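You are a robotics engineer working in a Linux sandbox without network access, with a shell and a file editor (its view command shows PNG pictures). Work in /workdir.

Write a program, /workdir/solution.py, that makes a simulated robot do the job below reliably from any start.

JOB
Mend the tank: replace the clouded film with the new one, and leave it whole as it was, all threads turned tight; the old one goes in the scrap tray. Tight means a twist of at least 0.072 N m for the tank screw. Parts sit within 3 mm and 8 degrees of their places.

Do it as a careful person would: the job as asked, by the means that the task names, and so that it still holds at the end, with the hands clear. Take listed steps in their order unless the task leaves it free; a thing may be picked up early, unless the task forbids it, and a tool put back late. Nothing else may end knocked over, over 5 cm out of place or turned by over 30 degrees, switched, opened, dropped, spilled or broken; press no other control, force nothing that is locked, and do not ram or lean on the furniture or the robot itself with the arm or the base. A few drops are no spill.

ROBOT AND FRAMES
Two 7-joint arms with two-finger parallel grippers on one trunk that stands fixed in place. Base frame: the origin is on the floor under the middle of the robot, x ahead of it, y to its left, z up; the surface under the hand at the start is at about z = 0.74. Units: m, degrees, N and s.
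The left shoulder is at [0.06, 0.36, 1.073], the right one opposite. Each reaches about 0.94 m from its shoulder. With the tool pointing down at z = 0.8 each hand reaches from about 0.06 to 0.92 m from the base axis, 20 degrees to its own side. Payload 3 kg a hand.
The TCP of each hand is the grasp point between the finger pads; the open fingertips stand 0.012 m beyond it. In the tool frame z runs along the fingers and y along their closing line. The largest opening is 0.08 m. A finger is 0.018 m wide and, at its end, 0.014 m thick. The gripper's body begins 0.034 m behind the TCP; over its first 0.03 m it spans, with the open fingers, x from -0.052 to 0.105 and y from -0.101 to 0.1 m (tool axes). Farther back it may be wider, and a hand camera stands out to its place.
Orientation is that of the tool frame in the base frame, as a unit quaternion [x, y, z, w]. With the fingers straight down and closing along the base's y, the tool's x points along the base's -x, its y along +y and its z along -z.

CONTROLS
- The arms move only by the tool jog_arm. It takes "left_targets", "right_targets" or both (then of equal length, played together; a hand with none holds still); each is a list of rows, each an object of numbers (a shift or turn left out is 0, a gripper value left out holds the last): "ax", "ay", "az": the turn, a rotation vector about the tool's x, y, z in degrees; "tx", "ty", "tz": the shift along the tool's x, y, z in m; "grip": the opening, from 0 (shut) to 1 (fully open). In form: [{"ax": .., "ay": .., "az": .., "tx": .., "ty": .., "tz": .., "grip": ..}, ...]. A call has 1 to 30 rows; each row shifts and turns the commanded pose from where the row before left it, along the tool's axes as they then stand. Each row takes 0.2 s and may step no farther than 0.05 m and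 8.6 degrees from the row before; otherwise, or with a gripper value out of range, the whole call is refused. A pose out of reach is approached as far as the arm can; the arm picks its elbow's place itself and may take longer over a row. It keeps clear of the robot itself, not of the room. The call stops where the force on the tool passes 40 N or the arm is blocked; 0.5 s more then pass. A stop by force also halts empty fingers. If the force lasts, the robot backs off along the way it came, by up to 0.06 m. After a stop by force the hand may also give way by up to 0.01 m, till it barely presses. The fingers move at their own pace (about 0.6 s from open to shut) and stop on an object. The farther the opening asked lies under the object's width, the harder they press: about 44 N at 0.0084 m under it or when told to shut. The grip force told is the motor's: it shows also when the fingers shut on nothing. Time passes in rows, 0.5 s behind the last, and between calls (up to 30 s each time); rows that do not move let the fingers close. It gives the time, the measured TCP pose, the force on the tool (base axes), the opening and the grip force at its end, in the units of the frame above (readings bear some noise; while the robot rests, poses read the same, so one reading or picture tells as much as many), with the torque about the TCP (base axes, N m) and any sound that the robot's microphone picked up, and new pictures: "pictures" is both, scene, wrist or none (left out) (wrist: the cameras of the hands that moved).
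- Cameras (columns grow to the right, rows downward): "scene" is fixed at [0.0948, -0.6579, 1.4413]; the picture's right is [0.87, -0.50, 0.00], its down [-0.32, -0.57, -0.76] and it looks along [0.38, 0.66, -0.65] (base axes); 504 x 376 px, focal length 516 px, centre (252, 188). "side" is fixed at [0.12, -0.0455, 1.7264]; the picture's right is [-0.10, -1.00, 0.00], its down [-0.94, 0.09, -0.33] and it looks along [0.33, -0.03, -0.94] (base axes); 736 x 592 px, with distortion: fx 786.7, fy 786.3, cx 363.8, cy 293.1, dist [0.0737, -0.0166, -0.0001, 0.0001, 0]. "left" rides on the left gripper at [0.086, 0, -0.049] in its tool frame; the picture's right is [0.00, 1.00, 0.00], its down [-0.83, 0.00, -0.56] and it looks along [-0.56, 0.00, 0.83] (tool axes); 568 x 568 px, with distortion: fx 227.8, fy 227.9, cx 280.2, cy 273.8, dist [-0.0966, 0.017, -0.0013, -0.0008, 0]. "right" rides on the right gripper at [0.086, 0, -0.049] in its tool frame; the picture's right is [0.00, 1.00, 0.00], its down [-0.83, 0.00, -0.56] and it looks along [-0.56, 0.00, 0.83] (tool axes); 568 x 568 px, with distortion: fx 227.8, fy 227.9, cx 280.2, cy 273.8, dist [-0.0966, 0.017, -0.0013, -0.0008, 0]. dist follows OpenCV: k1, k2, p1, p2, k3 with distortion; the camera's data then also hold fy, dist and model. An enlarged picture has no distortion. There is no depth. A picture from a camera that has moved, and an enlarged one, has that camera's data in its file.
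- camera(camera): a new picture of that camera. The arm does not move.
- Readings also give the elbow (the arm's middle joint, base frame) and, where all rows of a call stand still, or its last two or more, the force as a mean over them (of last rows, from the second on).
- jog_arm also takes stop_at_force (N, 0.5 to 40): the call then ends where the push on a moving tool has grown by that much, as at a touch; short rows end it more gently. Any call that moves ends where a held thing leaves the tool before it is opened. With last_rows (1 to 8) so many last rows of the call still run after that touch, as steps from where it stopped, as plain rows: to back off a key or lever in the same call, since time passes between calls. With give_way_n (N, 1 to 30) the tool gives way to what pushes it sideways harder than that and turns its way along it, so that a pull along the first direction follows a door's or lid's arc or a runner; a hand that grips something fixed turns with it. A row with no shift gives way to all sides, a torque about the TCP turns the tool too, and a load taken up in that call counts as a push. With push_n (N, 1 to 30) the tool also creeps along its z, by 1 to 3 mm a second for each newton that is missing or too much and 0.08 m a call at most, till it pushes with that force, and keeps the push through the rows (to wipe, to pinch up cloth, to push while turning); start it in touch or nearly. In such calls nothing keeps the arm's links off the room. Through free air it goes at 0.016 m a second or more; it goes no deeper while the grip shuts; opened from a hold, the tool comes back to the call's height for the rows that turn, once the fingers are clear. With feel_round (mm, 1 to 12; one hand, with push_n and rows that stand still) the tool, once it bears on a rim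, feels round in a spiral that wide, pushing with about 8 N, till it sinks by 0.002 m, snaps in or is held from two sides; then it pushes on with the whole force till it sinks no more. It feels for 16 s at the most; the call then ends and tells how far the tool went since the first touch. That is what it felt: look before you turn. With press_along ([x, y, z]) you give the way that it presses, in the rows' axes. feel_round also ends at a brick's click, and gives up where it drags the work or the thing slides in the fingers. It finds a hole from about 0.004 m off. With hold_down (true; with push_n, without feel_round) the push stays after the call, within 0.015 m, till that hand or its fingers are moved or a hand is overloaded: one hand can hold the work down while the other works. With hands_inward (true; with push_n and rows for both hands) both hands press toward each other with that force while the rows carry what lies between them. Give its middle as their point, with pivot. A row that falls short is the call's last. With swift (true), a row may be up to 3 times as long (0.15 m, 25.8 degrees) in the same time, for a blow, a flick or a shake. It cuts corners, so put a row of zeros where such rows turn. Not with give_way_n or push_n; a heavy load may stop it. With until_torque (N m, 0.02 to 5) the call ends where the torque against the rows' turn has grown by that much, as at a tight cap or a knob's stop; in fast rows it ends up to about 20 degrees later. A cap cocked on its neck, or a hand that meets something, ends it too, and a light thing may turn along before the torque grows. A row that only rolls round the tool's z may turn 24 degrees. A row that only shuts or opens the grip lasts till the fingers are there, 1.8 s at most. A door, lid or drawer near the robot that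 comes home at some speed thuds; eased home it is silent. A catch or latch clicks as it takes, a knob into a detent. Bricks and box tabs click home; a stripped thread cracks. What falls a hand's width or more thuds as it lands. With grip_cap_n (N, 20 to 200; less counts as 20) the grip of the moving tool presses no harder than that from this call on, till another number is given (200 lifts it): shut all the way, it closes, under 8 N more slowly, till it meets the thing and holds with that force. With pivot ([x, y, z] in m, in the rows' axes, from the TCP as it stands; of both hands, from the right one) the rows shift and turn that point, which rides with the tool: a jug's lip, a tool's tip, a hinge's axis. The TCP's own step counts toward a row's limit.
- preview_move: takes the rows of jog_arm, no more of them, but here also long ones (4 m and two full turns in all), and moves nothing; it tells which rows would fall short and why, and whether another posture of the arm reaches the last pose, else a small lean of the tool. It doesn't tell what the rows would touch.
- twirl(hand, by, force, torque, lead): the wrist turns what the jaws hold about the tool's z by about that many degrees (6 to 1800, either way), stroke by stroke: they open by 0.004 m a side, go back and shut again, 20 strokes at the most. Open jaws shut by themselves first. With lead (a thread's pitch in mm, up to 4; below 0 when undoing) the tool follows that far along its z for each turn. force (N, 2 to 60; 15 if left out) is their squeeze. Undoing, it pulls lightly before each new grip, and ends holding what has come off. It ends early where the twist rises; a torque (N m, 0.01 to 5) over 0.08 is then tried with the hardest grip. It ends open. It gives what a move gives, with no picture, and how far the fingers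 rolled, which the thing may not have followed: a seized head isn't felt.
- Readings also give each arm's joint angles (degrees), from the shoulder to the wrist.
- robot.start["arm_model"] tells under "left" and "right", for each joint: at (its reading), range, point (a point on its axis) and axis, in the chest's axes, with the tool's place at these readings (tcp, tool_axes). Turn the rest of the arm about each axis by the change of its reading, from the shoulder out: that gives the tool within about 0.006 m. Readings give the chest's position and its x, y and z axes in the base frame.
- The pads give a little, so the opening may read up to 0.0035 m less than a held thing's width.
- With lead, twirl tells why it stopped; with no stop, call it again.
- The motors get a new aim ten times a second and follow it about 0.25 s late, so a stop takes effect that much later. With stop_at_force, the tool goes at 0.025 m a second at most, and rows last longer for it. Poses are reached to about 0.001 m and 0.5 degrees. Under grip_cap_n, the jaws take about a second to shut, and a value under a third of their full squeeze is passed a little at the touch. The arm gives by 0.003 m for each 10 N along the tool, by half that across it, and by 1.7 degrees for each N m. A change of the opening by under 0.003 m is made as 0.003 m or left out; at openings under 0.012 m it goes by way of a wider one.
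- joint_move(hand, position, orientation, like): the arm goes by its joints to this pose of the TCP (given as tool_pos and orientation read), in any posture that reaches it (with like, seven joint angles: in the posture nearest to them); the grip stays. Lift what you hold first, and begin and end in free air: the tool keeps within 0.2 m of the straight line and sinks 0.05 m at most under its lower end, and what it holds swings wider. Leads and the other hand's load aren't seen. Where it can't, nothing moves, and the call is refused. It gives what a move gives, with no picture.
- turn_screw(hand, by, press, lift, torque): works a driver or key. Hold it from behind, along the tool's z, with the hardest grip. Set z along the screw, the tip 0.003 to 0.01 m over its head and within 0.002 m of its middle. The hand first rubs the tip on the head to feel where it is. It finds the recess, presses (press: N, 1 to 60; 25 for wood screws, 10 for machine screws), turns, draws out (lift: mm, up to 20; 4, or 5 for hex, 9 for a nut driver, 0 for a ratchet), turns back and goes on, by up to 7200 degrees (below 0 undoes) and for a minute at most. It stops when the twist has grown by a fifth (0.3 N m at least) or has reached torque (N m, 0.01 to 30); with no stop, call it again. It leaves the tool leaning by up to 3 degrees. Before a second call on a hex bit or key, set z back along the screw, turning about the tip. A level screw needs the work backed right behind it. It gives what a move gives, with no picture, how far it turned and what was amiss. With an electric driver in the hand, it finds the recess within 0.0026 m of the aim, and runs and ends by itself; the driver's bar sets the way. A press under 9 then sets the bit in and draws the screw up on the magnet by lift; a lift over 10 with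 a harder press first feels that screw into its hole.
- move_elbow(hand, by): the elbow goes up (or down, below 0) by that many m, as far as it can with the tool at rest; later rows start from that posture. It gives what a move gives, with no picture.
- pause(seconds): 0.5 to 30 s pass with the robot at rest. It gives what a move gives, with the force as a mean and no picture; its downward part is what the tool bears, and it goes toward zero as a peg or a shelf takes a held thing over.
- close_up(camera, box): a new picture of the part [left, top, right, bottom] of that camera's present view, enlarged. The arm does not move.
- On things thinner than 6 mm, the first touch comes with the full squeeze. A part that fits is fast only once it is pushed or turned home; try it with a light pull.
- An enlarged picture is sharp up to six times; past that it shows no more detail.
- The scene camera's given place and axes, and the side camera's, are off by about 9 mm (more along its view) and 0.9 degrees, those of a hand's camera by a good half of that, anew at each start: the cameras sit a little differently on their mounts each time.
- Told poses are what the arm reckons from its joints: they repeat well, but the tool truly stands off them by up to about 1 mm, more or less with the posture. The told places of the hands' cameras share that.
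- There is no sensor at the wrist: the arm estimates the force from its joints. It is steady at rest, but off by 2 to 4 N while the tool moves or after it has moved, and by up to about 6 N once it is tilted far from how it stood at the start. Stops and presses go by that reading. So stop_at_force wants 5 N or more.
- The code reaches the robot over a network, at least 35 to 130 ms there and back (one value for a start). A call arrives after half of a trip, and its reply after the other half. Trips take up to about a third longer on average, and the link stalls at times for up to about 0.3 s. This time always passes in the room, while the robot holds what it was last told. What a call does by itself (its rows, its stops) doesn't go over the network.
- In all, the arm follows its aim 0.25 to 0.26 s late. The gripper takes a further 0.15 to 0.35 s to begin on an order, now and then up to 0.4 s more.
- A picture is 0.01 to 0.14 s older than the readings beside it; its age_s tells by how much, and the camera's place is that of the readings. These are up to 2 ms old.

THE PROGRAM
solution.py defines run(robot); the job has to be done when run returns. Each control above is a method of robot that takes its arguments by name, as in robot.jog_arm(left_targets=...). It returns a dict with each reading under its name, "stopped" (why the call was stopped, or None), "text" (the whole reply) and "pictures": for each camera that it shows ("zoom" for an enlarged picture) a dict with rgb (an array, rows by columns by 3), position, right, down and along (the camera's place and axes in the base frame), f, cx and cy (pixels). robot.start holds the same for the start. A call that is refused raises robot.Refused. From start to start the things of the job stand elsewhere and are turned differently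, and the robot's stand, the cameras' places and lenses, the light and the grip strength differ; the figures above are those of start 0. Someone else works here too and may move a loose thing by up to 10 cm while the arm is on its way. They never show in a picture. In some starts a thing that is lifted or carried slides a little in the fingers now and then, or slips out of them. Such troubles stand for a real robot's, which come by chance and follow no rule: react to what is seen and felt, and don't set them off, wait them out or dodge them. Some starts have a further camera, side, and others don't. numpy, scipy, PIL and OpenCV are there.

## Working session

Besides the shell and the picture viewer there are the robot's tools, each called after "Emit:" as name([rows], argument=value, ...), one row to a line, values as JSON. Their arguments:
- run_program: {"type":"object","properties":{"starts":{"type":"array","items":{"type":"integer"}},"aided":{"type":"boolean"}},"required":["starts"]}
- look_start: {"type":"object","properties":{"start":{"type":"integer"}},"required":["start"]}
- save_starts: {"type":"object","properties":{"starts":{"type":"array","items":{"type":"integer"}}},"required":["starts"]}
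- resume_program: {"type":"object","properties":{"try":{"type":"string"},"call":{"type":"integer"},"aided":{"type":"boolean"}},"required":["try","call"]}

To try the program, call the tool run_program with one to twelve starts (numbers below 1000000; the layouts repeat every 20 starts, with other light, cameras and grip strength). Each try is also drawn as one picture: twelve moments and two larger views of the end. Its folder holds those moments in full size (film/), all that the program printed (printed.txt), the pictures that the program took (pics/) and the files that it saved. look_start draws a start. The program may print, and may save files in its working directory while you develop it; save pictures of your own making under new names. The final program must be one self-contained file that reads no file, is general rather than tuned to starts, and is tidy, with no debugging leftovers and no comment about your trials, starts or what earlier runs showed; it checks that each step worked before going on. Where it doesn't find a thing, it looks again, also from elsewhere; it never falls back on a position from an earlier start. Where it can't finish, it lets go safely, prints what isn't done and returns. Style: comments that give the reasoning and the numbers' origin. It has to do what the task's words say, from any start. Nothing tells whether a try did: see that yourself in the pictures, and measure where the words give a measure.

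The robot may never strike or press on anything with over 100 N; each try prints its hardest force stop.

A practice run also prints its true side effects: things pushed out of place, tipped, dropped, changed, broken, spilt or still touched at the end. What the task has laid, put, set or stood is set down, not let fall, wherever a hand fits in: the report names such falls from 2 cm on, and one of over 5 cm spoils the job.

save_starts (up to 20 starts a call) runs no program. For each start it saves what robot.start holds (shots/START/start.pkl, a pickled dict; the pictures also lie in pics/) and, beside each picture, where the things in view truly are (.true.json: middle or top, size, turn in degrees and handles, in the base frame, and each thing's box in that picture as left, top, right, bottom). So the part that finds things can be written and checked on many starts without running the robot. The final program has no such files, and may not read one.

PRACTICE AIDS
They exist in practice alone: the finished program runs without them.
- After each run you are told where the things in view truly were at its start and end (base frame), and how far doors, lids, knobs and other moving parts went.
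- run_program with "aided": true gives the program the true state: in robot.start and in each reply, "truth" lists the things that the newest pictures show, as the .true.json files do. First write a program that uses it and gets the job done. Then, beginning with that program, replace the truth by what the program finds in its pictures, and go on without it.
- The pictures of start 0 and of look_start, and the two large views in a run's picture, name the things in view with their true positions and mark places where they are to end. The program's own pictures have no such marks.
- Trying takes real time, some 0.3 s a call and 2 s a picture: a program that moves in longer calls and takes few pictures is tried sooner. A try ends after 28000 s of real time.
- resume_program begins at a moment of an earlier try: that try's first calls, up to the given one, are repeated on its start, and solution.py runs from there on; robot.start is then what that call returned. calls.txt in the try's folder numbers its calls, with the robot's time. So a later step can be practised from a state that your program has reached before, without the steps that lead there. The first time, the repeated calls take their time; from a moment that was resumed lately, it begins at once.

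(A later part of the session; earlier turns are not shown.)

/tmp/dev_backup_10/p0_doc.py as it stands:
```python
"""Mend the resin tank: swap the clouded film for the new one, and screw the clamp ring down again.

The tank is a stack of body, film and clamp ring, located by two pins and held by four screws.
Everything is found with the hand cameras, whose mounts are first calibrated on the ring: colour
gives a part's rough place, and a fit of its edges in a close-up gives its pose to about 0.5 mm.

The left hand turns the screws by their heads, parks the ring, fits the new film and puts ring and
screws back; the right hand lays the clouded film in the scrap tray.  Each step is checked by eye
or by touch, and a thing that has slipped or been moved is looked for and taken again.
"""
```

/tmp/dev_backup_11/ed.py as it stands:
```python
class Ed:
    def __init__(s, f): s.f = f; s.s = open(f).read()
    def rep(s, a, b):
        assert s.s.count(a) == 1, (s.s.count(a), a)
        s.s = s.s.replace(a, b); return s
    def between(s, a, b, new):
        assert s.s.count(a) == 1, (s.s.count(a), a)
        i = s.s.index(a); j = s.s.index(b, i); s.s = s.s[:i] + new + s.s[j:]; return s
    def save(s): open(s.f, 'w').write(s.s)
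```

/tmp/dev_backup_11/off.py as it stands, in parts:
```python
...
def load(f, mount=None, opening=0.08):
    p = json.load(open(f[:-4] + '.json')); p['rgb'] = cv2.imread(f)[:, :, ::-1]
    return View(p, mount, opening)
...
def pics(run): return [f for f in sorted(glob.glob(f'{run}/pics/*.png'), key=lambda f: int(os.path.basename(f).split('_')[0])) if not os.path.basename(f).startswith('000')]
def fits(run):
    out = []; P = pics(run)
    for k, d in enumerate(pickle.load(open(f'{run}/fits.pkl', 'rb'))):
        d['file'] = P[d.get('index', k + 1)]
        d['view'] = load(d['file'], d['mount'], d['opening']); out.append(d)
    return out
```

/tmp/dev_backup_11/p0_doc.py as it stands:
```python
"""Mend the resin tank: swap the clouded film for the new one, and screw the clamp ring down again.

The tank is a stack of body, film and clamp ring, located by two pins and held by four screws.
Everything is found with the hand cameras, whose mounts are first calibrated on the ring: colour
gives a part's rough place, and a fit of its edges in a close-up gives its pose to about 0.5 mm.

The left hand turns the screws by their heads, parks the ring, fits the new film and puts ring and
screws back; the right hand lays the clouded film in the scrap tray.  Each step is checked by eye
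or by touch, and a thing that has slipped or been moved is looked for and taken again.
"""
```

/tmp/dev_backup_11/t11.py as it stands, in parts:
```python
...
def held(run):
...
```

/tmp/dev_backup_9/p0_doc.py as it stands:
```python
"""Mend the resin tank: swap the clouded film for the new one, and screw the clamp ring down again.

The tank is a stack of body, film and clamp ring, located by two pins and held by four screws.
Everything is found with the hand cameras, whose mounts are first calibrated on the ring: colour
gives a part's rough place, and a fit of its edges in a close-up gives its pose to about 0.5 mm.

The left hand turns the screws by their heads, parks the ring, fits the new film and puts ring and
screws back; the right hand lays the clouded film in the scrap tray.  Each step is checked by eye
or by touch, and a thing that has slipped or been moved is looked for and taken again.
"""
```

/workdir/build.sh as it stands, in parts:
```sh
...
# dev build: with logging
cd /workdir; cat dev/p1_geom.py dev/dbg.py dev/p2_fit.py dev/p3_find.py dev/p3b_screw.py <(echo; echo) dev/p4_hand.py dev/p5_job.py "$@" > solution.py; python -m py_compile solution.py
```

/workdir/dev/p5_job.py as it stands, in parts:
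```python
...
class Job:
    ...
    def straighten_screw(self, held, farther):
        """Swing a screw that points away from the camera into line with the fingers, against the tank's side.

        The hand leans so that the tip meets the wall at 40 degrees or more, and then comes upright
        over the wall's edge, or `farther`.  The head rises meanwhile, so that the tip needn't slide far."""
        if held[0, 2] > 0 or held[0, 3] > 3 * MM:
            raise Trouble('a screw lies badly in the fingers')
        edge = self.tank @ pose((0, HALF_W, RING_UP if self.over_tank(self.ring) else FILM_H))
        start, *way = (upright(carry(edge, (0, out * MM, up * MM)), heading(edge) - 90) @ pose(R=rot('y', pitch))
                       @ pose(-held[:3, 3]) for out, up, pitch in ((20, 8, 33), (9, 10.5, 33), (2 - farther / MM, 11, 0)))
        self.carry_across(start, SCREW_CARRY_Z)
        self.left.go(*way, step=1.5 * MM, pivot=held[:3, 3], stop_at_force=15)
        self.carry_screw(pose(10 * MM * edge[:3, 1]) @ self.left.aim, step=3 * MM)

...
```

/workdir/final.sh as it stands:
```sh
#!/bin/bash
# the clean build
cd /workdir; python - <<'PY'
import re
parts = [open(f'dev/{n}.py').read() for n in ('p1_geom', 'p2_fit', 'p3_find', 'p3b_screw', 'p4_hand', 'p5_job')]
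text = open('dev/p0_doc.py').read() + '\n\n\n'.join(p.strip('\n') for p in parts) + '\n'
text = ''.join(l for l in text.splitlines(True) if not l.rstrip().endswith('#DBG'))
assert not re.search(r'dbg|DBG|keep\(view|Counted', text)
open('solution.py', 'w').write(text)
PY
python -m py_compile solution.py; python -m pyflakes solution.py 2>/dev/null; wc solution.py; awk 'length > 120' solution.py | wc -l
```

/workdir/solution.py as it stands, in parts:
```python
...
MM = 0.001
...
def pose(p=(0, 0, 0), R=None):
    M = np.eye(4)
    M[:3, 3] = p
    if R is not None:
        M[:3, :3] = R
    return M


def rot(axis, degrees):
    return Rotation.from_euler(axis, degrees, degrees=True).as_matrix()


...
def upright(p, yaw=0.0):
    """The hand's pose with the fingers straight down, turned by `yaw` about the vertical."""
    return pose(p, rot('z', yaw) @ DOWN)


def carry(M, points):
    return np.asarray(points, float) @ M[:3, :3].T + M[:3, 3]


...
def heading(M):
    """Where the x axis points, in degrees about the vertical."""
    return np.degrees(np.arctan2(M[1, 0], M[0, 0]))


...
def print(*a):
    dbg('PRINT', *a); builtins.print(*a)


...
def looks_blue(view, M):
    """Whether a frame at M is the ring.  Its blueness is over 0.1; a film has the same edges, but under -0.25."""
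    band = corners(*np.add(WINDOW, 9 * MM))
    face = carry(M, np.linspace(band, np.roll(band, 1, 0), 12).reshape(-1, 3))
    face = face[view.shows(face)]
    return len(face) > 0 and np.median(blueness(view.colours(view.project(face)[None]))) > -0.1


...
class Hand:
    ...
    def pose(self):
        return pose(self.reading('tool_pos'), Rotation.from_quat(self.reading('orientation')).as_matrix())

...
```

```bash
cd /workdir && ./final.sh; awk 'length > 120 {print FILENAME": "FNR": "$0}' solution.py; grep -n "dbg\|DBG\|keep(\|open(\|pickle\|truth" solution.py | head; python -m pyflakes solution.py 2>&1 | head; diff /tmp/final_v3.py solution.py
```

```text
 1706 11680 86640 solution.py
2
solution.py: 1056:         """The part's pose (of its two) and the grip: the easiest, or to `vary` it the next, unless that is far worse."""
solution.py: 1330:                        @ pose(-held[:3, 3]) for out, up, pitch in ((20, 8, 33), (9, 10.5, 33), (2 - farther / MM, 11, 0)))
218:            if keep is None or keep(p):
python3.13: No module named pyflakes
486a487,494
> def looks_blue(view, M):
>     """Whether a frame at M is the ring.  Its blueness is over 0.1; a film has the same edges, but under -0.25."""
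>     band = corners(*np.add(WINDOW, 9 * MM))
>     face = carry(M, np.linspace(band, np.roll(band, 1, 0), 12).reshape(-1, 3))
>     face = face[view.shows(face)]
>     return len(face) > 0 and np.median(blueness(view.colours(view.project(face)[None]))) > -0.1
> 
> 
511c519,520
<         return fit_edges(view, self.edges, M, off, slack)
---
>         M, share = fit_edges(view, self.edges, M, off, slack)
>         return M, share * (self is not RING or looks_blue(view, M))
655c664,665
<     It may lean, which takes its head up to 3 mm aside."""
---
>     A loose one leans about its tip, which takes its head up to 3 mm aside.  One that has had a knock
>     may be wedged in the mouth, with its head twice as far aside."""
657,661c667,674
<     heads = mouth + (0, 0, proud) + square(3 * MM, 0.6 * MM)
<     head, axis, score = fit_screw(view, heads, unit(mouth - (0, 0, depth) - heads), 1.5 * MM, proud - 1 * MM)
<     head = at_height(view, head, mouth[2] + proud)
<     # A head scores 0.25 to 0.45.  The bare hole's rim can pass for its recess, but 5 mm or more aside.
<     return head if score > 0.16 and np.linalg.norm((head - mouth)[:2]) < 4 * MM else None
---
>     for aside, step, pivot in ((3 * MM, 0.6 * MM, depth), (6 * MM, 0.75 * MM, 2 * MM)):
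>         heads = mouth + (0, 0, proud) + square(aside, step)
>         head, axis, score = fit_screw(view, heads, unit(mouth - (0, 0, pivot) - heads), 1.5 * MM, proud - 1 * MM)
>         head = at_height(view, head, mouth[2] + proud)
>         # A head scores 0.2 to 0.45.  The bare hole's rim can pass for its recess, but scores 0.12 at the most.
>         if score > 0.16 and np.linalg.norm((head - mouth)[:2]) < aside + 1 * MM:
>             return head
>     return None
738a752,755
> class Missed(Trouble):
>     """The fingers did not get hold of a part, so another grip may do better."""
> 
> 
948d964
< SPARE = (0.015, 0.145, 0)                # room for a screw there, inside the parked ring's window
950c966
< ATTEMPTS = 6
---
> ATTEMPTS = 10
1000c1016,1017
<         """Look for a part from several places around the point `near`."""
---
>         """Look for a part from several places around the point `near`.  One that is partly hidden fits less well."""
>         best, best_share = None, 0.5 if part is TRAY else GOOD_FIT          # nothing else has the tray's red outline
1009,1013c1026,1034
<         raise Trouble(f'the {part.name} is nowhere in sight')
< 
<     def locate(self, hand, part, M):
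<         """The pose of a part that should be at M: as seen from here, or else after a search."""
<         found = hand.see(part, M)
---
>                     if share > best_share:
>                         best, best_share = M, share
>         if best is None:
>             raise Trouble(f'the {part.name} is nowhere in sight')
>         return best
> 
>     def locate(self, hand, part, M, doubtful):
>         """The pose of a part that should be at M: as seen from here, or else, and in doubt, after a search."""
>         found = None if doubtful else hand.see(part, M)
1017c1038
<     def awkwardness(self, hand, G):
---
>     def awkwardness(self, hand, G, gape):
1025c1046,1048
<         return roll ** 2 + max(reach, 0) + max(leaflet, 0) + max(tank, 0) + 5 * self.near_screwdriver(G)
---
>         # A part that leans has no room for a finger beside its low edge.
>         board = (BOARD_Z - carry(G, corners(9 * MM, gape / 2 + 14 * MM, TIP))[:, 2].min()) / (1.5 * MM)
>         return roll ** 2 + np.maximum([reach, leaflet, tank, board], 0).sum() + 5 * self.near_screwdriver(G)
1032,1040c1055,1062
<     def choose_grip(self, hand, part, M, rank):
<         """The part's pose (of its two) and the grip: the easiest, or the next one after it."""
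<         choices = [(P, grip) for P in (M, M @ HALF_TURN) for grip in part.grips]
<         if part is OLD_FILM:
<             # The tab on the right, or in the tray the far one, away from the screwdriver.
<             choices.sort(key=lambda c: (c[0] @ c[1])[:2, 3] @ (-3, 1))
<         else:
<             choices.sort(key=lambda c: self.awkwardness(hand, c[0] @ c[1]))
<         return choices[rank % 2]
---
>     def choose_grip(self, hand, part, M, vary):
>         """The part's pose (of its two) and the grip: the easiest, or to `vary` it the next, unless that is far worse."""
>         def cost(choice):
>             G = choice[0] @ choice[1]
>             # The old film is taken by its right tab, or in the tray by the far one, away from the screwdriver.
>             return G[:2, 3] @ (-3, 1) if part is OLD_FILM else self.awkwardness(hand, G, part.gape)
>         best, second = sorted(((P, grip) for P in (M, M @ HALF_TURN) for grip in part.grips), key=cost)[:2]
>         return second if vary and cost(second) < cost(best) + 2.5 else best
1050,1052c1072,1073
<         hand.fly(G @ pose((0, 0, -14 * MM)))
<         if not hand.reach(G):
<             raise Trouble(f'the fingers met something on their way to the {part.name}')
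---
>         if not (hand.fly(G @ pose((0, 0, -14 * MM)), stop_at_force=12) and hand.reach(G)):
>             raise Missed(f'the fingers met something on their way to the {part.name}')
1054c1075
<             raise Trouble(f'the fingers missed the {part.name}')
---
>             raise Missed(f'the fingers missed the {part.name}')
1109a1131
>         missed = False
1112c1134
<                 M, grip = self.choose_grip(hand, part, M, attempt // 3)
---
>                 M, grip = self.choose_grip(hand, part, M, missed or attempt % 4 == 3)
1117c1139
<                     goal = min(refuge, refuge @ HALF_TURN, key=lambda P: self.awkwardness(hand, P @ grip))
---
>                     goal = min(refuge, refuge @ HALF_TURN, key=lambda P: self.awkwardness(hand, P @ grip, part.gape))
1121c1143
<                 M = goal
---
>                 M, missed = goal, False
1125c1147,1148
<             M = self.locate(hand, part, M)
---
>                 missed = isinstance(trouble, Missed) and not missed        # the grips then take turns
>             M = self.locate(hand, part, M, missed)
1260a1284,1287
>     @staticmethod
>     def stands_free(head, mouth):
>         return head is not None and np.linalg.norm((head - mouth)[:2]) < 4 * MM
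> 
1294c1321
<     def straighten_screw(self, held):
---
>     def straighten_screw(self, held, farther):
1298c1325
<         over the wall's edge.  The head rises meanwhile, so that the tip needn't slide far."""
---
>         over the wall's edge, or `farther`.  The head rises meanwhile, so that the tip needn't slide far."""
1303c1330
<                        @ pose(-held[:3, 3]) for out, up, pitch in ((20, 8, 33), (9, 10.5, 33), (2, 11, 0), (12, 11, 0)))
---
>                        @ pose(-held[:3, 3]) for out, up, pitch in ((20, 8, 33), (9, 10.5, 33), (2 - farther / MM, 11, 0)))
1305c1332,1333
<         self.carry_screw(*way, step=1.5 * MM, pivot=held[:3, 3], stop_at_force=12)
---
>         self.left.go(*way, step=1.5 * MM, pivot=held[:3, 3], stop_at_force=15)
>         self.carry_screw(pose(10 * MM * edge[:3, 1]) @ self.left.aim, step=3 * MM)
1322,1325c1350,1354
<             if tilt(held) > 15:
<                 self.straighten_screw(held)
<                 self.carry_across(over, SCREW_CARRY_Z)
<                 held = self.see_screw()
---
>             for farther in (0, 1.5 * MM, 3 * MM):          # the harder the grip, the more the arm gives way
>                 if tilt(held) > 15:
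>                     self.straighten_screw(held, farther)
>                     self.carry_across(over, SCREW_CARRY_Z)
>                     held = self.see_screw()
1355c1384
<         if self.head_in(mouth, depth) is None:
---
>         if not self.stands_free(self.head_in(mouth, depth), mouth):
1359c1388,1390
<         """See to it that a screw stands in the target hole: from the source, or from where it fell."""
---
>         """See to it that a screw stands in the target hole: from the source, or from where it fell.
> 
>         One that is wedged in the hole is taken out and fed anew."""
1361,1362c1392,1395
<         if self.head_in(mouth, depth) is None:
<             head = None if source is None else self.head_in(*source(i))
---
>         head = self.head_in(mouth, depth)
>         if not self.stands_free(head, mouth):
>             if head is None and source is not None:
>                 head = self.head_in(*source(i))
1374a1408,1411
>     def spare_place(self):
>         """Room for a screw on the free field; inside the ring's window while that is parked there."""
>         return carry(self.tank @ pose(PARKING) if self.over_tank(self.ring) else self.ring, (35 * MM, 0, 0))
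> 
1381c1418
<             spot = upright((*carry(self.tank, SPARE)[:2], SCREW_CARRY_Z), 30)
---
>             spot = upright((*self.spare_place()[:2], SCREW_CARRY_Z), 30)
1498c1535
<             push = 20 * MM * unit((carry(self.tank, SPARE) - head) * (1, 1, 0) + (MM, 0, 0))
---
>             push = 20 * MM * unit((self.spare_place() - head) * (1, 1, 0) + (MM, 0, 0))
```

```bash
cd /workdir && python - <<'EOF'
import sys; sys.path.insert(0,'dev')
from ed import Ed
e = Ed('dev/p5_job.py')
e.rep('''"""The part's pose (of its two) and the grip: the easiest, or to `vary` it the next, unless that is far worse."""''',
      '''"""The part's pose (of its two) and the grip: the easiest, or to `vary`, the next if it isn't far worse."""''')
e.rep('''        start, *way = (upright(carry(edge, (0, out * MM, up * MM)), heading(edge) - 90) @ pose(R=rot('y', pitch))
                       @ pose(-held[:3, 3]) for out, up, pitch in ((20, 8, 33), (9, 10.5, 33), (2 - farther / MM, 11, 0)))
''', '''        stages = (20, 8, 33), (9, 10.5, 33), (2 - farther / MM, 11, 0)     # the head's place (mm) and the hand's lean
        start, *way = (upright(carry(edge, (0, out * MM, up * MM)), heading(edge) - 90) @ pose(R=rot('y', lean))
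                       @ pose(-held[:3, 3]) for out, up, lean in stages)
''')
e.save()
EOF
./final.sh; cp solution.py /tmp/final_v4.py; rm -rf /tmp/dev_backup_12; cp -r dev /tmp/dev_backup_12
cat > /tmp/chk.py <<'EOF'
exec(open('/workdir/dev/off.py').read())
bad = n = 0
for run in sorted(glob.glob('runs/054_*') + glob.glob('runs/049_*')):
    if not os.path.exists(run + '/fits.pkl'): continue
    P = pics(run)
    for d in pickle.load(open(run + '/fits.pkl', 'rb')):
        if d['model'] == 'clamp_ring' and d['share'] > 0.65:
            n += 1
            if not looks_blue(load(P[d['index']], d['mount'], d['opening']), d['found']): bad += 1; print(run, d['call'], d['share'])
print(n, 'ring fits,', bad, 'rejected')
EOF
timeout 200 python /tmp/chk.py; python -c "
import ast,sys; ast.parse(open('/workdir/solution.py').read()); sys.path.insert(0,'/workdir'); import solution; print('imports')"
```

```text
 1707 11691 86702 solution.py
0
641 ring fits, 0 rejected
imports
```

Emit:
run_program(starts=[212,213,214,215,216,217,218,219,220,221,222,223], aided=false)

```text
start 212: the program ran to its end; ended at 1249 s after 603 calls; force stops 0; side effects: none; picture: runs/063_start212/film.png
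truly, at the start (base frame, m): film middle [0.551, 0.373, 0.766], turned -15.0 degrees; blue clamp ring middle [0.58, 0.125, 0.782], turned -90.0 degrees; tank screw middle [0.533, 0.175, 0.78], turned -90.0 degrees; tank screw middle [0.533, 0.075, 0.78], turned -90.0 degrees; tank screw middle [0.627, 0.175, 0.78], turned -90.0 degrees; tank screw middle [0.627, 0.075, 0.78], turned -90.0 degrees; clouded film middle [0.58, 0.125, 0.783], turned -90.0 degrees; scrap tray top [0.55, -0.105, 0.753], turned 90.0 degrees; stubby screwdriver middle [0.385, -0.042, 0.797], turned 95.0 degrees; scrap tray middle [0.55, -0.105, 0.76], turned -90.0 degrees; resin tank body middle [0.58, 0.125, 0.769], turned -90.0 degrees; resin tank parts board middle [0.51, 0.125, 0.759], turned -90.0 degrees; folded teal t-shirt middle [0.526, 0.641, 0.769], turned -89.0 degrees; folded teal t-shirt middle [0.543, 0.646, 0.749], turned -91.0 degrees; resin tank leaflet middle [0.813, 0.127, 0.873], turned -87.0 degrees
truly, at the end (base frame, m): film middle [0.58, 0.124, 0.783], turned -90.0 degrees; blue clamp ring middle [0.58, 0.124, 0.782], turned -90.0 degrees; tank screw middle [0.533, 0.174, 0.78], turned -68.0 degrees; tank screw middle [0.533, 0.074, 0.78], turned -162.0 degrees; tank screw middle [0.627, 0.175, 0.78], turned 109.0 degrees; tank screw middle [0.627, 0.075, 0.78], turned -120.0 degrees; clouded film middle [0.548, -0.102, 0.761], turned 0.0 degrees; scrap tray top [0.551, -0.101, 0.753], turned 91.0 degrees; stubby screwdriver middle [0.385, -0.042, 0.797], turned 95.0 degrees; folded teal t-shirt middle [0.526, 0.641, 0.769], turned -89.0 degrees; folded teal t-shirt middle [0.543, 0.646, 0.749], turned -91.0 degrees; scrap tray middle [0.551, -0.101,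 0.76], turned -89.0 degrees
The tank is mended.

start 213: the program ran to its end; ended at 1203 s after 604 calls; force stops 0; side effects: none; picture: runs/063_start213/film.png
truly, at the start (base frame, m): film middle [0.526, 0.358, 0.766], turned -167.0 degrees; blue clamp ring middle [0.58, 0.125, 0.782], turned -90.0 degrees; tank screw middle [0.533, 0.175, 0.78], turned -90.0 degrees; tank screw middle [0.533, 0.075, 0.78], turned -90.0 degrees; tank screw middle [0.627, 0.175, 0.78], turned -90.0 degrees; tank screw middle [0.627, 0.075, 0.78], turned -90.0 degrees; clouded film middle [0.58, 0.125, 0.783], turned -90.0 degrees; scrap tray top [0.55, -0.105, 0.753], turned 90.0 degrees; stubby screwdriver middle [0.385, -0.042, 0.797], turned 95.0 degrees; resin tank body middle [0.58, 0.125, 0.769], turned -90.0 degrees; resin tank parts board middle [0.51, 0.125, 0.759], turned -90.0 degrees; scrap tray middle [0.55, -0.105, 0.76], turned -90.0 degrees
truly, at the end (base frame, m): film middle [0.583, 0.127, 0.783], turned 90.0 degrees; blue clamp ring middle [0.583, 0.127, 0.782], turned -90.0 degrees; tank screw middle [0.536, 0.176, 0.78], turned -30.0 degrees; tank screw middle [0.536, 0.076, 0.78], turned 58.0 degrees; tank screw middle [0.63, 0.176, 0.78], turned -82.0 degrees; tank screw middle [0.63, 0.076, 0.78], turned -116.0 degrees; clouded film middle [0.55, -0.104, 0.761], turned 0.0 degrees; scrap tray top [0.552, -0.104, 0.753], turned 90.0 degrees; stubby screwdriver middle [0.387, -0.041, 0.797], turned 95.0 degrees; folded teal t-shirt middle [0.527, 0.641, 0.769], turned -89.0 degrees; scrap tray middle [0.552, -0.104, 0.76], turned -90.0 degrees
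The tank is mended.

start 214: the program ran to its end; ended at 1353 s after 634 calls; force stops 0; side effects: none; picture: runs/063_start214/film.png
truly, at the start (base frame, m): film middle [0.528, 0.225, 0.766], turned 14.0 degrees; blue clamp ring middle [0.63, 0.025, 0.782], turned -90.0 degrees; tank screw middle [0.583, 0.075, 0.78], turned -90.0 degrees; tank screw middle [0.583, -0.025, 0.78], turned -90.0 degrees; tank screw middle [0.677, 0.075, 0.78], turned -90.0 degrees; tank screw middle [0.677, -0.025, 0.78], turned -90.0 degrees; clouded film middle [0.63, 0.025, 0.783], turned -90.0 degrees; scrap tray top [0.6, -0.205, 0.753], turned 90.0 degrees; stubby screwdriver middle [0.435, -0.142, 0.797], turned 95.0 degrees; scrap tray middle [0.6, -0.205, 0.76], turned -90.0 degrees; resin tank body middle [0.63, 0.025, 0.769], turned -90.0 degrees; resin tank parts board middle [0.56, 0.025, 0.759], turned -90.0 degrees; folded teal t-shirt middle [0.576, 0.541, 0.769], turned -89.0 degrees; folded teal t-shirt middle [0.593, 0.546, 0.749], turned -91.0 degrees; resin tank leaflet middle [0.845, 0.012, 0.873], turned -88.0 degrees
truly, at the end (base frame, m): film middle [0.63, 0.025, 0.783], turned -90.0 degrees; blue clamp ring middle [0.631, 0.025, 0.782], turned -90.0 degrees; tank screw middle [0.583, 0.074, 0.78], turned -5.0 degrees; tank screw middle [0.583, -0.026, 0.78], turned -69.0 degrees; tank screw middle [0.677, 0.074, 0.78], turned -138.0 degrees; tank screw middle [0.677, -0.026, 0.78], turned -144.0 degrees; clouded film middle [0.597, -0.205, 0.761], turned 0.0 degrees; scrap tray top [0.6, -0.205, 0.753], turned 90.0 degrees; stubby screwdriver middle [0.435, -0.142, 0.797], turned 95.0 degrees; folded teal t-shirt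 middle [0.576, 0.541, 0.769], turned -89.0 degrees; folded teal t-shirt middle [0.593, 0.546, 0.749], turned -91.0 degrees; scrap tray middle [0.6, -0.205, 0.76], turned -90.0 degrees
a screw does not come loose; trying again
The tank is mended.

start 215: the program ran to its end; ended at 1232 s after 613 calls; force stops 0; side effects: none; picture: runs/063_start215/film.png
truly, at the start (base frame, m): film middle [0.52, 0.17, 0.761], turned -92.0 degrees; blue clamp ring middle [0.53, -0.025, 0.782], turned -90.0 degrees; tank screw middle [0.483, 0.025, 0.78], turned -90.0 degrees; tank screw middle [0.483, -0.075, 0.78], turned -90.0 degrees; tank screw middle [0.577, 0.025, 0.78], turned -90.0 degrees; tank screw middle [0.577, -0.075, 0.78], turned -90.0 degrees; clouded film middle [0.53, -0.025, 0.783], turned -90.0 degrees; scrap tray top [0.5, -0.255, 0.753], turned 90.0 degrees; stubby screwdriver middle [0.335, -0.192, 0.797], turned 95.0 degrees; scrap tray middle [0.5, -0.255, 0.76], turned -90.0 degrees; resin tank body middle [0.53, -0.025, 0.769], turned -90.0 degrees; resin tank parts board middle [0.46, -0.025, 0.759], turned -90.0 degrees; resin tank leaflet middle [0.748, -0.001, 0.873], turned -88.0 degrees; teal work t-shirt middle [0.799, 0.365, 0.781], its own corners (two of the hem, then the upper outer ends) [[0.843, 0.501, 0.742], [0.817, 0.365, 0.741], [0.722, 0.451, 0.743], [0.878, 0.435, 0.741]], the middle of its top edge [0.79, 0.226, 0.749], 13% lying open; folded teal t-shirt middle [0.477, 0.491, 0.769], turned -89.0 degrees; folded teal t-shirt middle [0.494, 0.496, 0.749], turned -91.0 degrees
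truly, at the end (base frame, m): film middle [0.529, -0.029, 0.783], turned -90.0 degrees; blue clamp ring middle [0.529, -0.029, 0.782], turned -90.0 degrees; tank screw middle [0.482, 0.022, 0.78], turned -109.0 degrees; tank screw middle [0.482, -0.078, 0.78], turned -78.0 degrees; tank screw middle [0.576, 0.022, 0.78], turned -45.0 degrees; tank screw middle [0.576, -0.078, 0.78], turned -32.0 degrees; clouded film middle [0.498, -0.258, 0.761], turned 0.0 degrees; scrap tray top [0.499, -0.257, 0.753], turned 90.0 degrees; folded teal t-shirt middle [0.477, 0.491, 0.769], turned -89.0 degrees; stubby screwdriver middle [0.334, -0.194, 0.797], turned 95.0 degrees; folded teal t-shirt middle [0.494, 0.496, 0.749], turned -91.0 degrees; scrap tray middle [0.499, -0.257, 0.76], turned -90.0 degrees
The tank is mended.

start 216: the program ran to its end; ended at 1238 s after 602 calls; force stops 0; side effects: none; picture: runs/063_start216/film.png
truly, at the start (base frame, m): film middle [0.491, 0.134, 0.765], turned -44.0 degrees; blue clamp ring middle [0.58, -0.075, 0.782], turned -90.0 degrees; tank screw middle [0.533, -0.025, 0.78], turned -90.0 degrees; tank screw middle [0.533, -0.125, 0.78], turned -90.0 degrees; tank screw middle [0.627, -0.025, 0.78], turned -90.0 degrees; tank screw middle [0.627, -0.125, 0.78], turned -90.0 degrees; clouded film middle [0.58, -0.075, 0.783], turned -90.0 degrees; scrap tray top [0.55, -0.305, 0.753], turned 90.0 degrees; stubby screwdriver middle [0.385, -0.242, 0.797], turned 95.0 degrees; scrap tray middle [0.55, -0.305, 0.76], turned -90.0 degrees; resin tank body middle [0.58, -0.075, 0.769], turned -90.0 degrees; resin tank parts board middle [0.51, -0.075, 0.759], turned -90.0 degrees; resin tank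 leaflet middle [0.806, -0.083, 0.873], turned -93.0 degrees; folded teal t-shirt middle [0.526, 0.441, 0.769], turned -89.0 degrees; folded teal t-shirt middle [0.544, 0.446, 0.749], turned -91.0 degrees; teal work t-shirt middle [0.849, 0.316, 0.781], its own corners (two of the hem, then the upper outer ends) [[0.893, 0.451, 0.742], [0.867, 0.315, 0.741], [0.772, 0.402, 0.743], [0.927, 0.385, 0.741]], the middle of its top edge [0.84, 0.176, 0.749], 13% lying open
truly, at the end (base frame, m): film middle [0.579, -0.077, 0.783], turned -90.0 degrees; blue clamp ring middle [0.579, -0.077, 0.782], turned -90.0 degrees; tank screw middle [0.533, -0.028, 0.78], turned -151.0 degrees; tank screw middle [0.533, -0.128, 0.78], turned -44.0 degrees; tank screw middle [0.627, -0.028, 0.78], turned -120.0 degrees; tank screw middle [0.627, -0.128, 0.78], turned -111.0 degrees; clouded film middle [0.548, -0.308, 0.761], turned 0.0 degrees; scrap tray top [0.55, -0.307, 0.753], turned 90.0 degrees; stubby screwdriver middle [0.385, -0.243, 0.797], turned 95.0 degrees; folded teal t-shirt middle [0.526, 0.441, 0.769], turned -89.0 degrees; folded teal t-shirt middle [0.544, 0.446, 0.749], turned -91.0 degrees; scrap tray middle [0.55, -0.307, 0.76], turned -90.0 degrees
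The tank is mended.

start 217: the program ran to its end; ended at 1219 s after 615 calls; force stops 0; side effects: none; picture: runs/063_start217/film.png
truly, at the start (base frame, m): film middle [0.479, 0.198, 0.762], turned -93.0 degrees; blue clamp ring middle [0.53, -0.025, 0.782], turned -90.0 degrees; tank screw middle [0.483, 0.025, 0.78], turned -90.0 degrees; tank screw middle [0.483, -0.075, 0.78], turned -90.0 degrees; tank screw middle [0.577, 0.025, 0.78], turned -90.0 degrees; tank screw middle [0.577, -0.075, 0.78], turned -90.0 degrees; clouded film middle [0.53, -0.025, 0.783], turned -90.0 degrees; scrap tray top [0.5, -0.255, 0.753], turned 90.0 degrees; scrap tray middle [0.5, -0.255, 0.76], turned -90.0 degrees; stubby screwdriver middle [0.335, -0.192, 0.797], turned 95.0 degrees; folded teal t-shirt middle [0.477, 0.491, 0.769], turned -89.0 degrees; folded teal t-shirt middle [0.494, 0.496, 0.749], turned -91.0 degrees; resin tank body middle [0.53, -0.025, 0.769], turned -90.0 degrees; teal work t-shirt middle [0.799, 0.365, 0.781], its own corners (two of the hem, then the upper outer ends) [[0.843, 0.501, 0.742], [0.817, 0.365, 0.741], [0.722, 0.451, 0.743], [0.878, 0.435, 0.741]], the middle of its top edge [0.79, 0.226, 0.749], 13% lying open; resin tank parts board middle [0.46, -0.025, 0.759], turned -90.0 degrees; resin tank leaflet middle [0.762, -0.017, 0.873], turned -91.0 degrees
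truly, at the end (base frame, m): film middle [0.53, -0.025, 0.783], turned -90.0 degrees; blue clamp ring middle [0.53, -0.025, 0.782], turned -90.0 degrees; tank screw middle [0.483, 0.025, 0.78], turned -169.0 degrees; tank screw middle [0.483, -0.075, 0.78], turned -78.0 degrees; tank screw middle [0.577, 0.024, 0.78], turned -115.0 degrees; tank screw middle [0.577, -0.076, 0.78], turned 146.0 degrees; clouded film middle [0.498, -0.257, 0.761], turned 0.0 degrees; scrap tray top [0.5, -0.255, 0.753], turned 90.0 degrees; folded teal t-shirt middle [0.477, 0.491, 0.769], turned -89.0 degrees; stubby screwdriver middle [0.335, -0.192, 0.797], turned 95.0 degrees; folded teal t-shirt middle [0.494, 0.496, 0.749], turned -91.0 degrees; scrap tray middle [0.5, -0.255, 0.76], turned -90.0 degrees
The tank is mended.

start 218: the program ran to its end; ended at 1241 s after 615 calls; force stops 0; side effects: none; picture: runs/063_start218/film.png
truly, at the start (base frame, m): film middle [0.549, 0.224, 0.764], turned 107.0 degrees; blue clamp ring middle [0.53, 0.025, 0.782], turned -90.0 degrees; tank screw middle [0.483, 0.075, 0.78], turned -90.0 degrees; tank screw middle [0.483, -0.025, 0.78], turned -90.0 degrees; tank screw middle [0.577, 0.075, 0.78], turned -90.0 degrees; tank screw middle [0.577, -0.025, 0.78], turned -90.0 degrees; clouded film middle [0.53, 0.025, 0.783], turned -90.0 degrees; scrap tray top [0.5, -0.205, 0.753], turned 90.0 degrees; resin tank leaflet middle [0.759, 0.041, 0.873], turned -92.0 degrees; scrap tray middle [0.5, -0.205, 0.76], turned -90.0 degrees; resin tank body middle [0.53, 0.025, 0.769], turned -90.0 degrees; stubby screwdriver middle [0.335, -0.142, 0.797], turned 95.0 degrees; folded teal t-shirt middle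 [0.477, 0.541, 0.769], turned -89.0 degrees; resin tank parts board middle [0.46, 0.025, 0.759], turned -90.0 degrees; folded teal t-shirt middle [0.494, 0.546, 0.749], turned -91.0 degrees; teal work t-shirt middle [0.799, 0.415, 0.781], its own corners (two of the hem, then the upper outer ends) [[0.843, 0.551, 0.742], [0.817, 0.415, 0.741], [0.722, 0.501, 0.743], [0.878, 0.485, 0.741]], the middle of its top edge [0.79, 0.276, 0.749], 13% lying open
truly, at the end (base frame, m): film middle [0.527, 0.028, 0.783], turned 90.0 degrees; blue clamp ring middle [0.527, 0.028, 0.782], turned -90.0 degrees; tank screw middle [0.48, 0.078, 0.78], turned -63.0 degrees; tank screw middle [0.48, -0.022, 0.78], turned -22.0 degrees; tank screw middle [0.574, 0.078, 0.78], turned -118.0 degrees; tank screw middle [0.574, -0.022, 0.78], turned -77.0 degrees; clouded film middle [0.497, -0.203, 0.761], turned 0.0 degrees; scrap tray top [0.499, -0.202, 0.753], turned 90.0 degrees; folded teal t-shirt middle [0.477, 0.541, 0.769], turned -89.0 degrees; stubby screwdriver middle [0.333, -0.139, 0.797], turned 95.0 degrees; folded teal t-shirt middle [0.494, 0.546, 0.749], turned -91.0 degrees; scrap tray middle [0.499, -0.202, 0.76], turned -90.0 degrees
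The tank is mended.

start 219: the program ran to its end; ended at 1322 s after 650 calls; force stops 1, the hardest at 40 N; side effects: none; picture: runs/063_start219/film.png
truly, at the start (base frame, m): film middle [0.451, 0.202, 0.765], turned 173.0 degrees; blue clamp ring middle [0.53, 0.025, 0.782], turned -90.0 degrees; tank screw middle [0.483, 0.075, 0.78], turned -90.0 degrees; tank screw middle [0.483, -0.025, 0.78], turned -90.0 degrees; tank screw middle [0.577, 0.075, 0.78], turned -90.0 degrees; tank screw middle [0.577, -0.025, 0.78], turned -90.0 degrees; clouded film middle [0.53, 0.025, 0.783], turned -90.0 degrees; scrap tray top [0.5, -0.205, 0.753], turned 90.0 degrees; scrap tray middle [0.5, -0.205, 0.76], turned -90.0 degrees; resin tank body middle [0.53, 0.025, 0.769], turned -90.0 degrees; resin tank parts board middle [0.46, 0.025, 0.759], turned -90.0 degrees; stubby screwdriver middle [0.335, -0.142, 0.797], turned 95.0 degrees; folded teal t-shirt middle [0.477, 0.541, 0.769], turned -89.0 degrees; resin tank leaflet middle [0.758, -0.015, 0.873], turned -90.0 degrees; folded teal t-shirt middle [0.494, 0.546, 0.749], turned -91.0 degrees; teal work t-shirt middle [0.799, 0.415, 0.781], its own corners (two of the hem, then the upper outer ends) [[0.843, 0.551, 0.742], [0.817, 0.415, 0.741], [0.722, 0.501, 0.743], [0.878, 0.485, 0.741]], the middle of its top edge [0.79, 0.276, 0.749], 13% lying open
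truly, at the end (base frame, m): film middle [0.531, 0.025, 0.783], turned 90.0 degrees; blue clamp ring middle [0.531, 0.025, 0.782], turned -90.0 degrees; tank screw middle [0.484, 0.075, 0.78], turned 54.0 degrees; tank screw middle [0.484, -0.025, 0.78], turned -67.0 degrees; tank screw middle [0.578, 0.075, 0.78], turned -146.0 degrees; tank screw middle [0.578, -0.025, 0.78], turned -159.0 degrees; clouded film middle [0.499, -0.206, 0.761], turned 0.0 degrees; scrap tray top [0.501, -0.205, 0.753], turned 90.0 degrees; folded teal t-shirt middle [0.477, 0.541, 0.769], turned -89.0 degrees; stubby screwdriver middle [0.336, -0.142, 0.797], turned 95.0 degrees; folded teal t-shirt middle [0.494, 0.546, 0.749], turned -91.0 degrees; scrap tray middle [0.501, -0.205, 0.76], turned -90.0 degrees
the clamp ring is not seen in the hand; looking again
The tank is mended.

start 220: the program ran to its end; ended at 1270 s after 603 calls; force stops 0; side effects: none; picture: runs/063_start220/film.png
truly, at the start (base frame, m): film middle [0.438, 0.14, 0.765], turned 82.0 degrees; blue clamp ring middle [0.53, -0.075, 0.782], turned -90.0 degrees; tank screw middle [0.483, -0.025, 0.78], turned -90.0 degrees; tank screw middle [0.483, -0.125, 0.78], turned -90.0 degrees; tank screw middle [0.577, -0.025, 0.78], turned -90.0 degrees; tank screw middle [0.577, -0.125, 0.78], turned -90.0 degrees; clouded film middle [0.53, -0.075, 0.783], turned -90.0 degrees; scrap tray top [0.5, -0.305, 0.753], turned 90.0 degrees; scrap tray middle [0.5, -0.305, 0.76], turned -90.0 degrees; stubby screwdriver middle [0.335, -0.242, 0.797], turned 95.0 degrees; resin tank body middle [0.53, -0.075, 0.769], turned -90.0 degrees; resin tank parts board middle [0.46,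 -0.075, 0.759], turned -90.0 degrees; resin tank leaflet middle [0.747, -0.097, 0.873], turned -92.0 degrees; teal work t-shirt middle [0.799, 0.316, 0.781], its own corners (two of the hem, then the upper outer ends) [[0.843, 0.451, 0.742], [0.817, 0.315, 0.741], [0.722, 0.401, 0.743], [0.877, 0.385, 0.741]], the middle of its top edge [0.79, 0.176, 0.749], 13% lying open; folded teal t-shirt middle [0.476, 0.441, 0.769], turned -89.0 degrees; folded teal t-shirt middle [0.494, 0.446, 0.749], turned -91.0 degrees
truly, at the end (base frame, m): film middle [0.533, -0.075, 0.783], turned -90.0 degrees; blue clamp ring middle [0.533, -0.075, 0.782], turned -90.0 degrees; tank screw middle [0.487, -0.025, 0.78], turned -78.0 degrees; tank screw middle [0.486, -0.125, 0.78], turned 159.0 degrees; tank screw middle [0.581, -0.026, 0.78], turned -105.0 degrees; tank screw middle [0.58, -0.126, 0.78], turned -74.0 degrees; clouded film middle [0.506, -0.302, 0.761], turned 0.0 degrees; scrap tray top [0.5, -0.312, 0.753], turned 90.0 degrees; folded teal t-shirt middle [0.476, 0.441, 0.769], turned -89.0 degrees; stubby screwdriver middle [0.338, -0.242, 0.797], turned 95.0 degrees; folded teal t-shirt middle [0.494, 0.446, 0.749], turned -91.0 degrees; scrap tray middle [0.5, -0.312, 0.76], turned -90.0 degrees
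The tank is mended.

start 221: the program ran to its end; ended at 1254 s after 626 calls; force stops 0; side effects: none; picture: runs/063_start221/film.png
truly, at the start (base frame, m): film middle [0.547, 0.228, 0.765], turned -109.0 degrees; blue clamp ring middle [0.63, 0.025, 0.782], turned -90.0 degrees; tank screw middle [0.583, 0.075, 0.78], turned -90.0 degrees; tank screw middle [0.583, -0.025, 0.78], turned -90.0 degrees; tank screw middle [0.677, 0.075, 0.78], turned -90.0 degrees; tank screw middle [0.677, -0.025, 0.78], turned -90.0 degrees; clouded film middle [0.63, 0.025, 0.783], turned -90.0 degrees; scrap tray top [0.6, -0.205, 0.753], turned 90.0 degrees; stubby screwdriver middle [0.435, -0.142, 0.797], turned 95.0 degrees; scrap tray middle [0.6, -0.205, 0.76], turned -90.0 degrees; folded teal t-shirt middle [0.576, 0.541, 0.769], turned -89.0 degrees; resin tank body middle [0.63, 0.025, 0.769], turned -90.0 degrees; folded teal t-shirt middle [0.593, 0.546, 0.749], turned -91.0 degrees; resin tank parts board middle [0.56, 0.025, 0.759], turned -90.0 degrees; resin tank leaflet middle [0.861, -0.025, 0.873], turned -84.0 degrees
truly, at the end (base frame, m): film middle [0.63, 0.027, 0.783], turned 90.0 degrees; blue clamp ring middle [0.629, 0.027, 0.782], turned 90.0 degrees; tank screw middle [0.677, -0.023, 0.78], turned 127.0 degrees; tank screw middle [0.677, 0.077, 0.78], turned 9.0 degrees; tank screw middle [0.583, -0.023, 0.78], turned 81.0 degrees; tank screw middle [0.583, 0.077, 0.78], turned 43.0 degrees; clouded film middle [0.598, -0.206, 0.761], turned -1.0 degrees; scrap tray top [0.601, -0.207, 0.753], turned 89.0 degrees; stubby screwdriver middle [0.435, -0.14, 0.797], turned 95.0 degrees; folded teal t-shirt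 middle [0.576, 0.541, 0.769], turned -89.0 degrees; folded teal t-shirt middle [0.593, 0.546, 0.749], turned -91.0 degrees; scrap tray middle [0.601, -0.207, 0.76], turned -91.0 degrees
the clamp ring slipped or was held back; looking again
The tank is mended.

start 222: the program ran to its end; ended at 1384 s after 654 calls; force stops 0; side effects: none; picture: runs/063_start222/film.png
truly, at the start (base frame, m): film middle [0.421, 0.352, 0.766], turned 176.0 degrees; blue clamp ring middle [0.53, 0.125, 0.782], turned -90.0 degrees; tank screw middle [0.483, 0.175, 0.78], turned -90.0 degrees; tank screw middle [0.483, 0.075, 0.78], turned -90.0 degrees; tank screw middle [0.577, 0.175, 0.78], turned -90.0 degrees; tank screw middle [0.577, 0.075, 0.78], turned -90.0 degrees; clouded film middle [0.53, 0.125, 0.783], turned -90.0 degrees; scrap tray top [0.5, -0.105, 0.753], turned 90.0 degrees; stubby screwdriver middle [0.335, -0.042, 0.797], turned 95.0 degrees; scrap tray middle [0.5, -0.105, 0.76], turned -90.0 degrees; folded teal t-shirt middle [0.477, 0.641, 0.769], turned -89.0 degrees; resin tank parts board middle [0.46, 0.125, 0.759], turned -90.0 degrees; resin tank body middle [0.53, 0.125, 0.769], turned -90.0 degrees; teal work t-shirt middle [0.799, 0.515, 0.781], its own corners (two of the hem, then the upper outer ends) [[0.843, 0.651, 0.742], [0.817, 0.515, 0.741], [0.722, 0.601, 0.743], [0.878, 0.585, 0.741]], the middle of its top edge [0.79, 0.376, 0.749], 13% lying open; folded teal t-shirt middle [0.494, 0.646, 0.749], turned -91.0 degrees; resin tank leaflet middle [0.747, 0.05, 0.873], turned -91.0 degrees
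truly, at the end (base frame, m): film middle [0.53, 0.126, 0.783], turned -90.0 degrees; blue clamp ring middle [0.53, 0.126, 0.782], turned -90.0 degrees; tank screw middle [0.483, 0.177, 0.78], turned -88.0 degrees; tank screw middle [0.483, 0.077, 0.78], turned -42.0 degrees; tank screw middle [0.577, 0.177, 0.78], turned -140.0 degrees; tank screw middle [0.577, 0.077, 0.78], turned -46.0 degrees; clouded film middle [0.499, -0.103, 0.761], turned 0.0 degrees; scrap tray top [0.501, -0.102, 0.753], turned 90.0 degrees; folded teal t-shirt middle [0.477, 0.641, 0.769], turned -89.0 degrees; stubby screwdriver middle [0.336, -0.04, 0.797], turned 95.0 degrees; folded teal t-shirt middle [0.494, 0.646, 0.749], turned -91.0 degrees; scrap tray middle [0.501, -0.102, 0.76], turned -90.0 degrees
the new film slipped or was held back; looking again
The tank is mended.

start 223: the program ran to its end; ended at 1230 s after 606 calls; force stops 0; side effects: none; picture: runs/063_start223/film.png
truly, at the start (base frame, m): film middle [0.497, 0.114, 0.766], turned -177.0 degrees; blue clamp ring middle [0.53, -0.075, 0.782], turned -90.0 degrees; tank screw middle [0.483, -0.025, 0.78], turned -90.0 degrees; tank screw middle [0.483, -0.125, 0.78], turned -90.0 degrees; tank screw middle [0.577, -0.025, 0.78], turned -90.0 degrees; tank screw middle [0.577, -0.125, 0.78], turned -90.0 degrees; clouded film middle [0.53, -0.075, 0.783], turned -90.0 degrees; scrap tray top [0.5, -0.305, 0.753], turned 90.0 degrees; scrap tray middle [0.5, -0.305, 0.76], turned -90.0 degrees; stubby screwdriver middle [0.335, -0.242, 0.797], turned 95.0 degrees; teal work t-shirt middle [0.799, 0.315, 0.781], its own corners (two of the hem, then the upper outer ends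) [[0.843, 0.451, 0.742], [0.817, 0.315, 0.741], [0.722, 0.401, 0.743], [0.878, 0.385, 0.741]], the middle of its top edge [0.79, 0.176, 0.749], 13% lying open; resin tank body middle [0.53, -0.075, 0.769], turned -90.0 degrees; folded teal t-shirt middle [0.477, 0.441, 0.769], turned -89.0 degrees; resin tank parts board middle [0.46, -0.075, 0.759], turned -90.0 degrees; folded teal t-shirt middle [0.494, 0.446, 0.749], turned -91.0 degrees; resin tank leaflet middle [0.755, -0.067, 0.873], turned -91.0 degrees
truly, at the end (base frame, m): film middle [0.532, -0.069, 0.783], turned 90.0 degrees; blue clamp ring middle [0.532, -0.068, 0.782], turned -90.0 degrees; tank screw middle [0.485, -0.019, 0.78], turned -169.0 degrees; tank screw middle [0.485, -0.119, 0.78], turned -116.0 degrees; tank screw middle [0.579, -0.019, 0.78], turned -35.0 degrees; tank screw middle [0.579, -0.119, 0.78], turned -69.0 degrees; clouded film middle [0.5, -0.301, 0.761], turned 0.0 degrees; scrap tray top [0.502, -0.3, 0.753], turned 90.0 degrees; folded teal t-shirt middle [0.477, 0.441, 0.769], turned -89.0 degrees; folded teal t-shirt middle [0.494, 0.446, 0.749], turned -91.0 degrees; stubby screwdriver middle [0.337, -0.237, 0.797], turned 95.0 degrees; scrap tray middle [0.502, -0.3, 0.76], turned -90.0 degrees
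The tank is mended.
```

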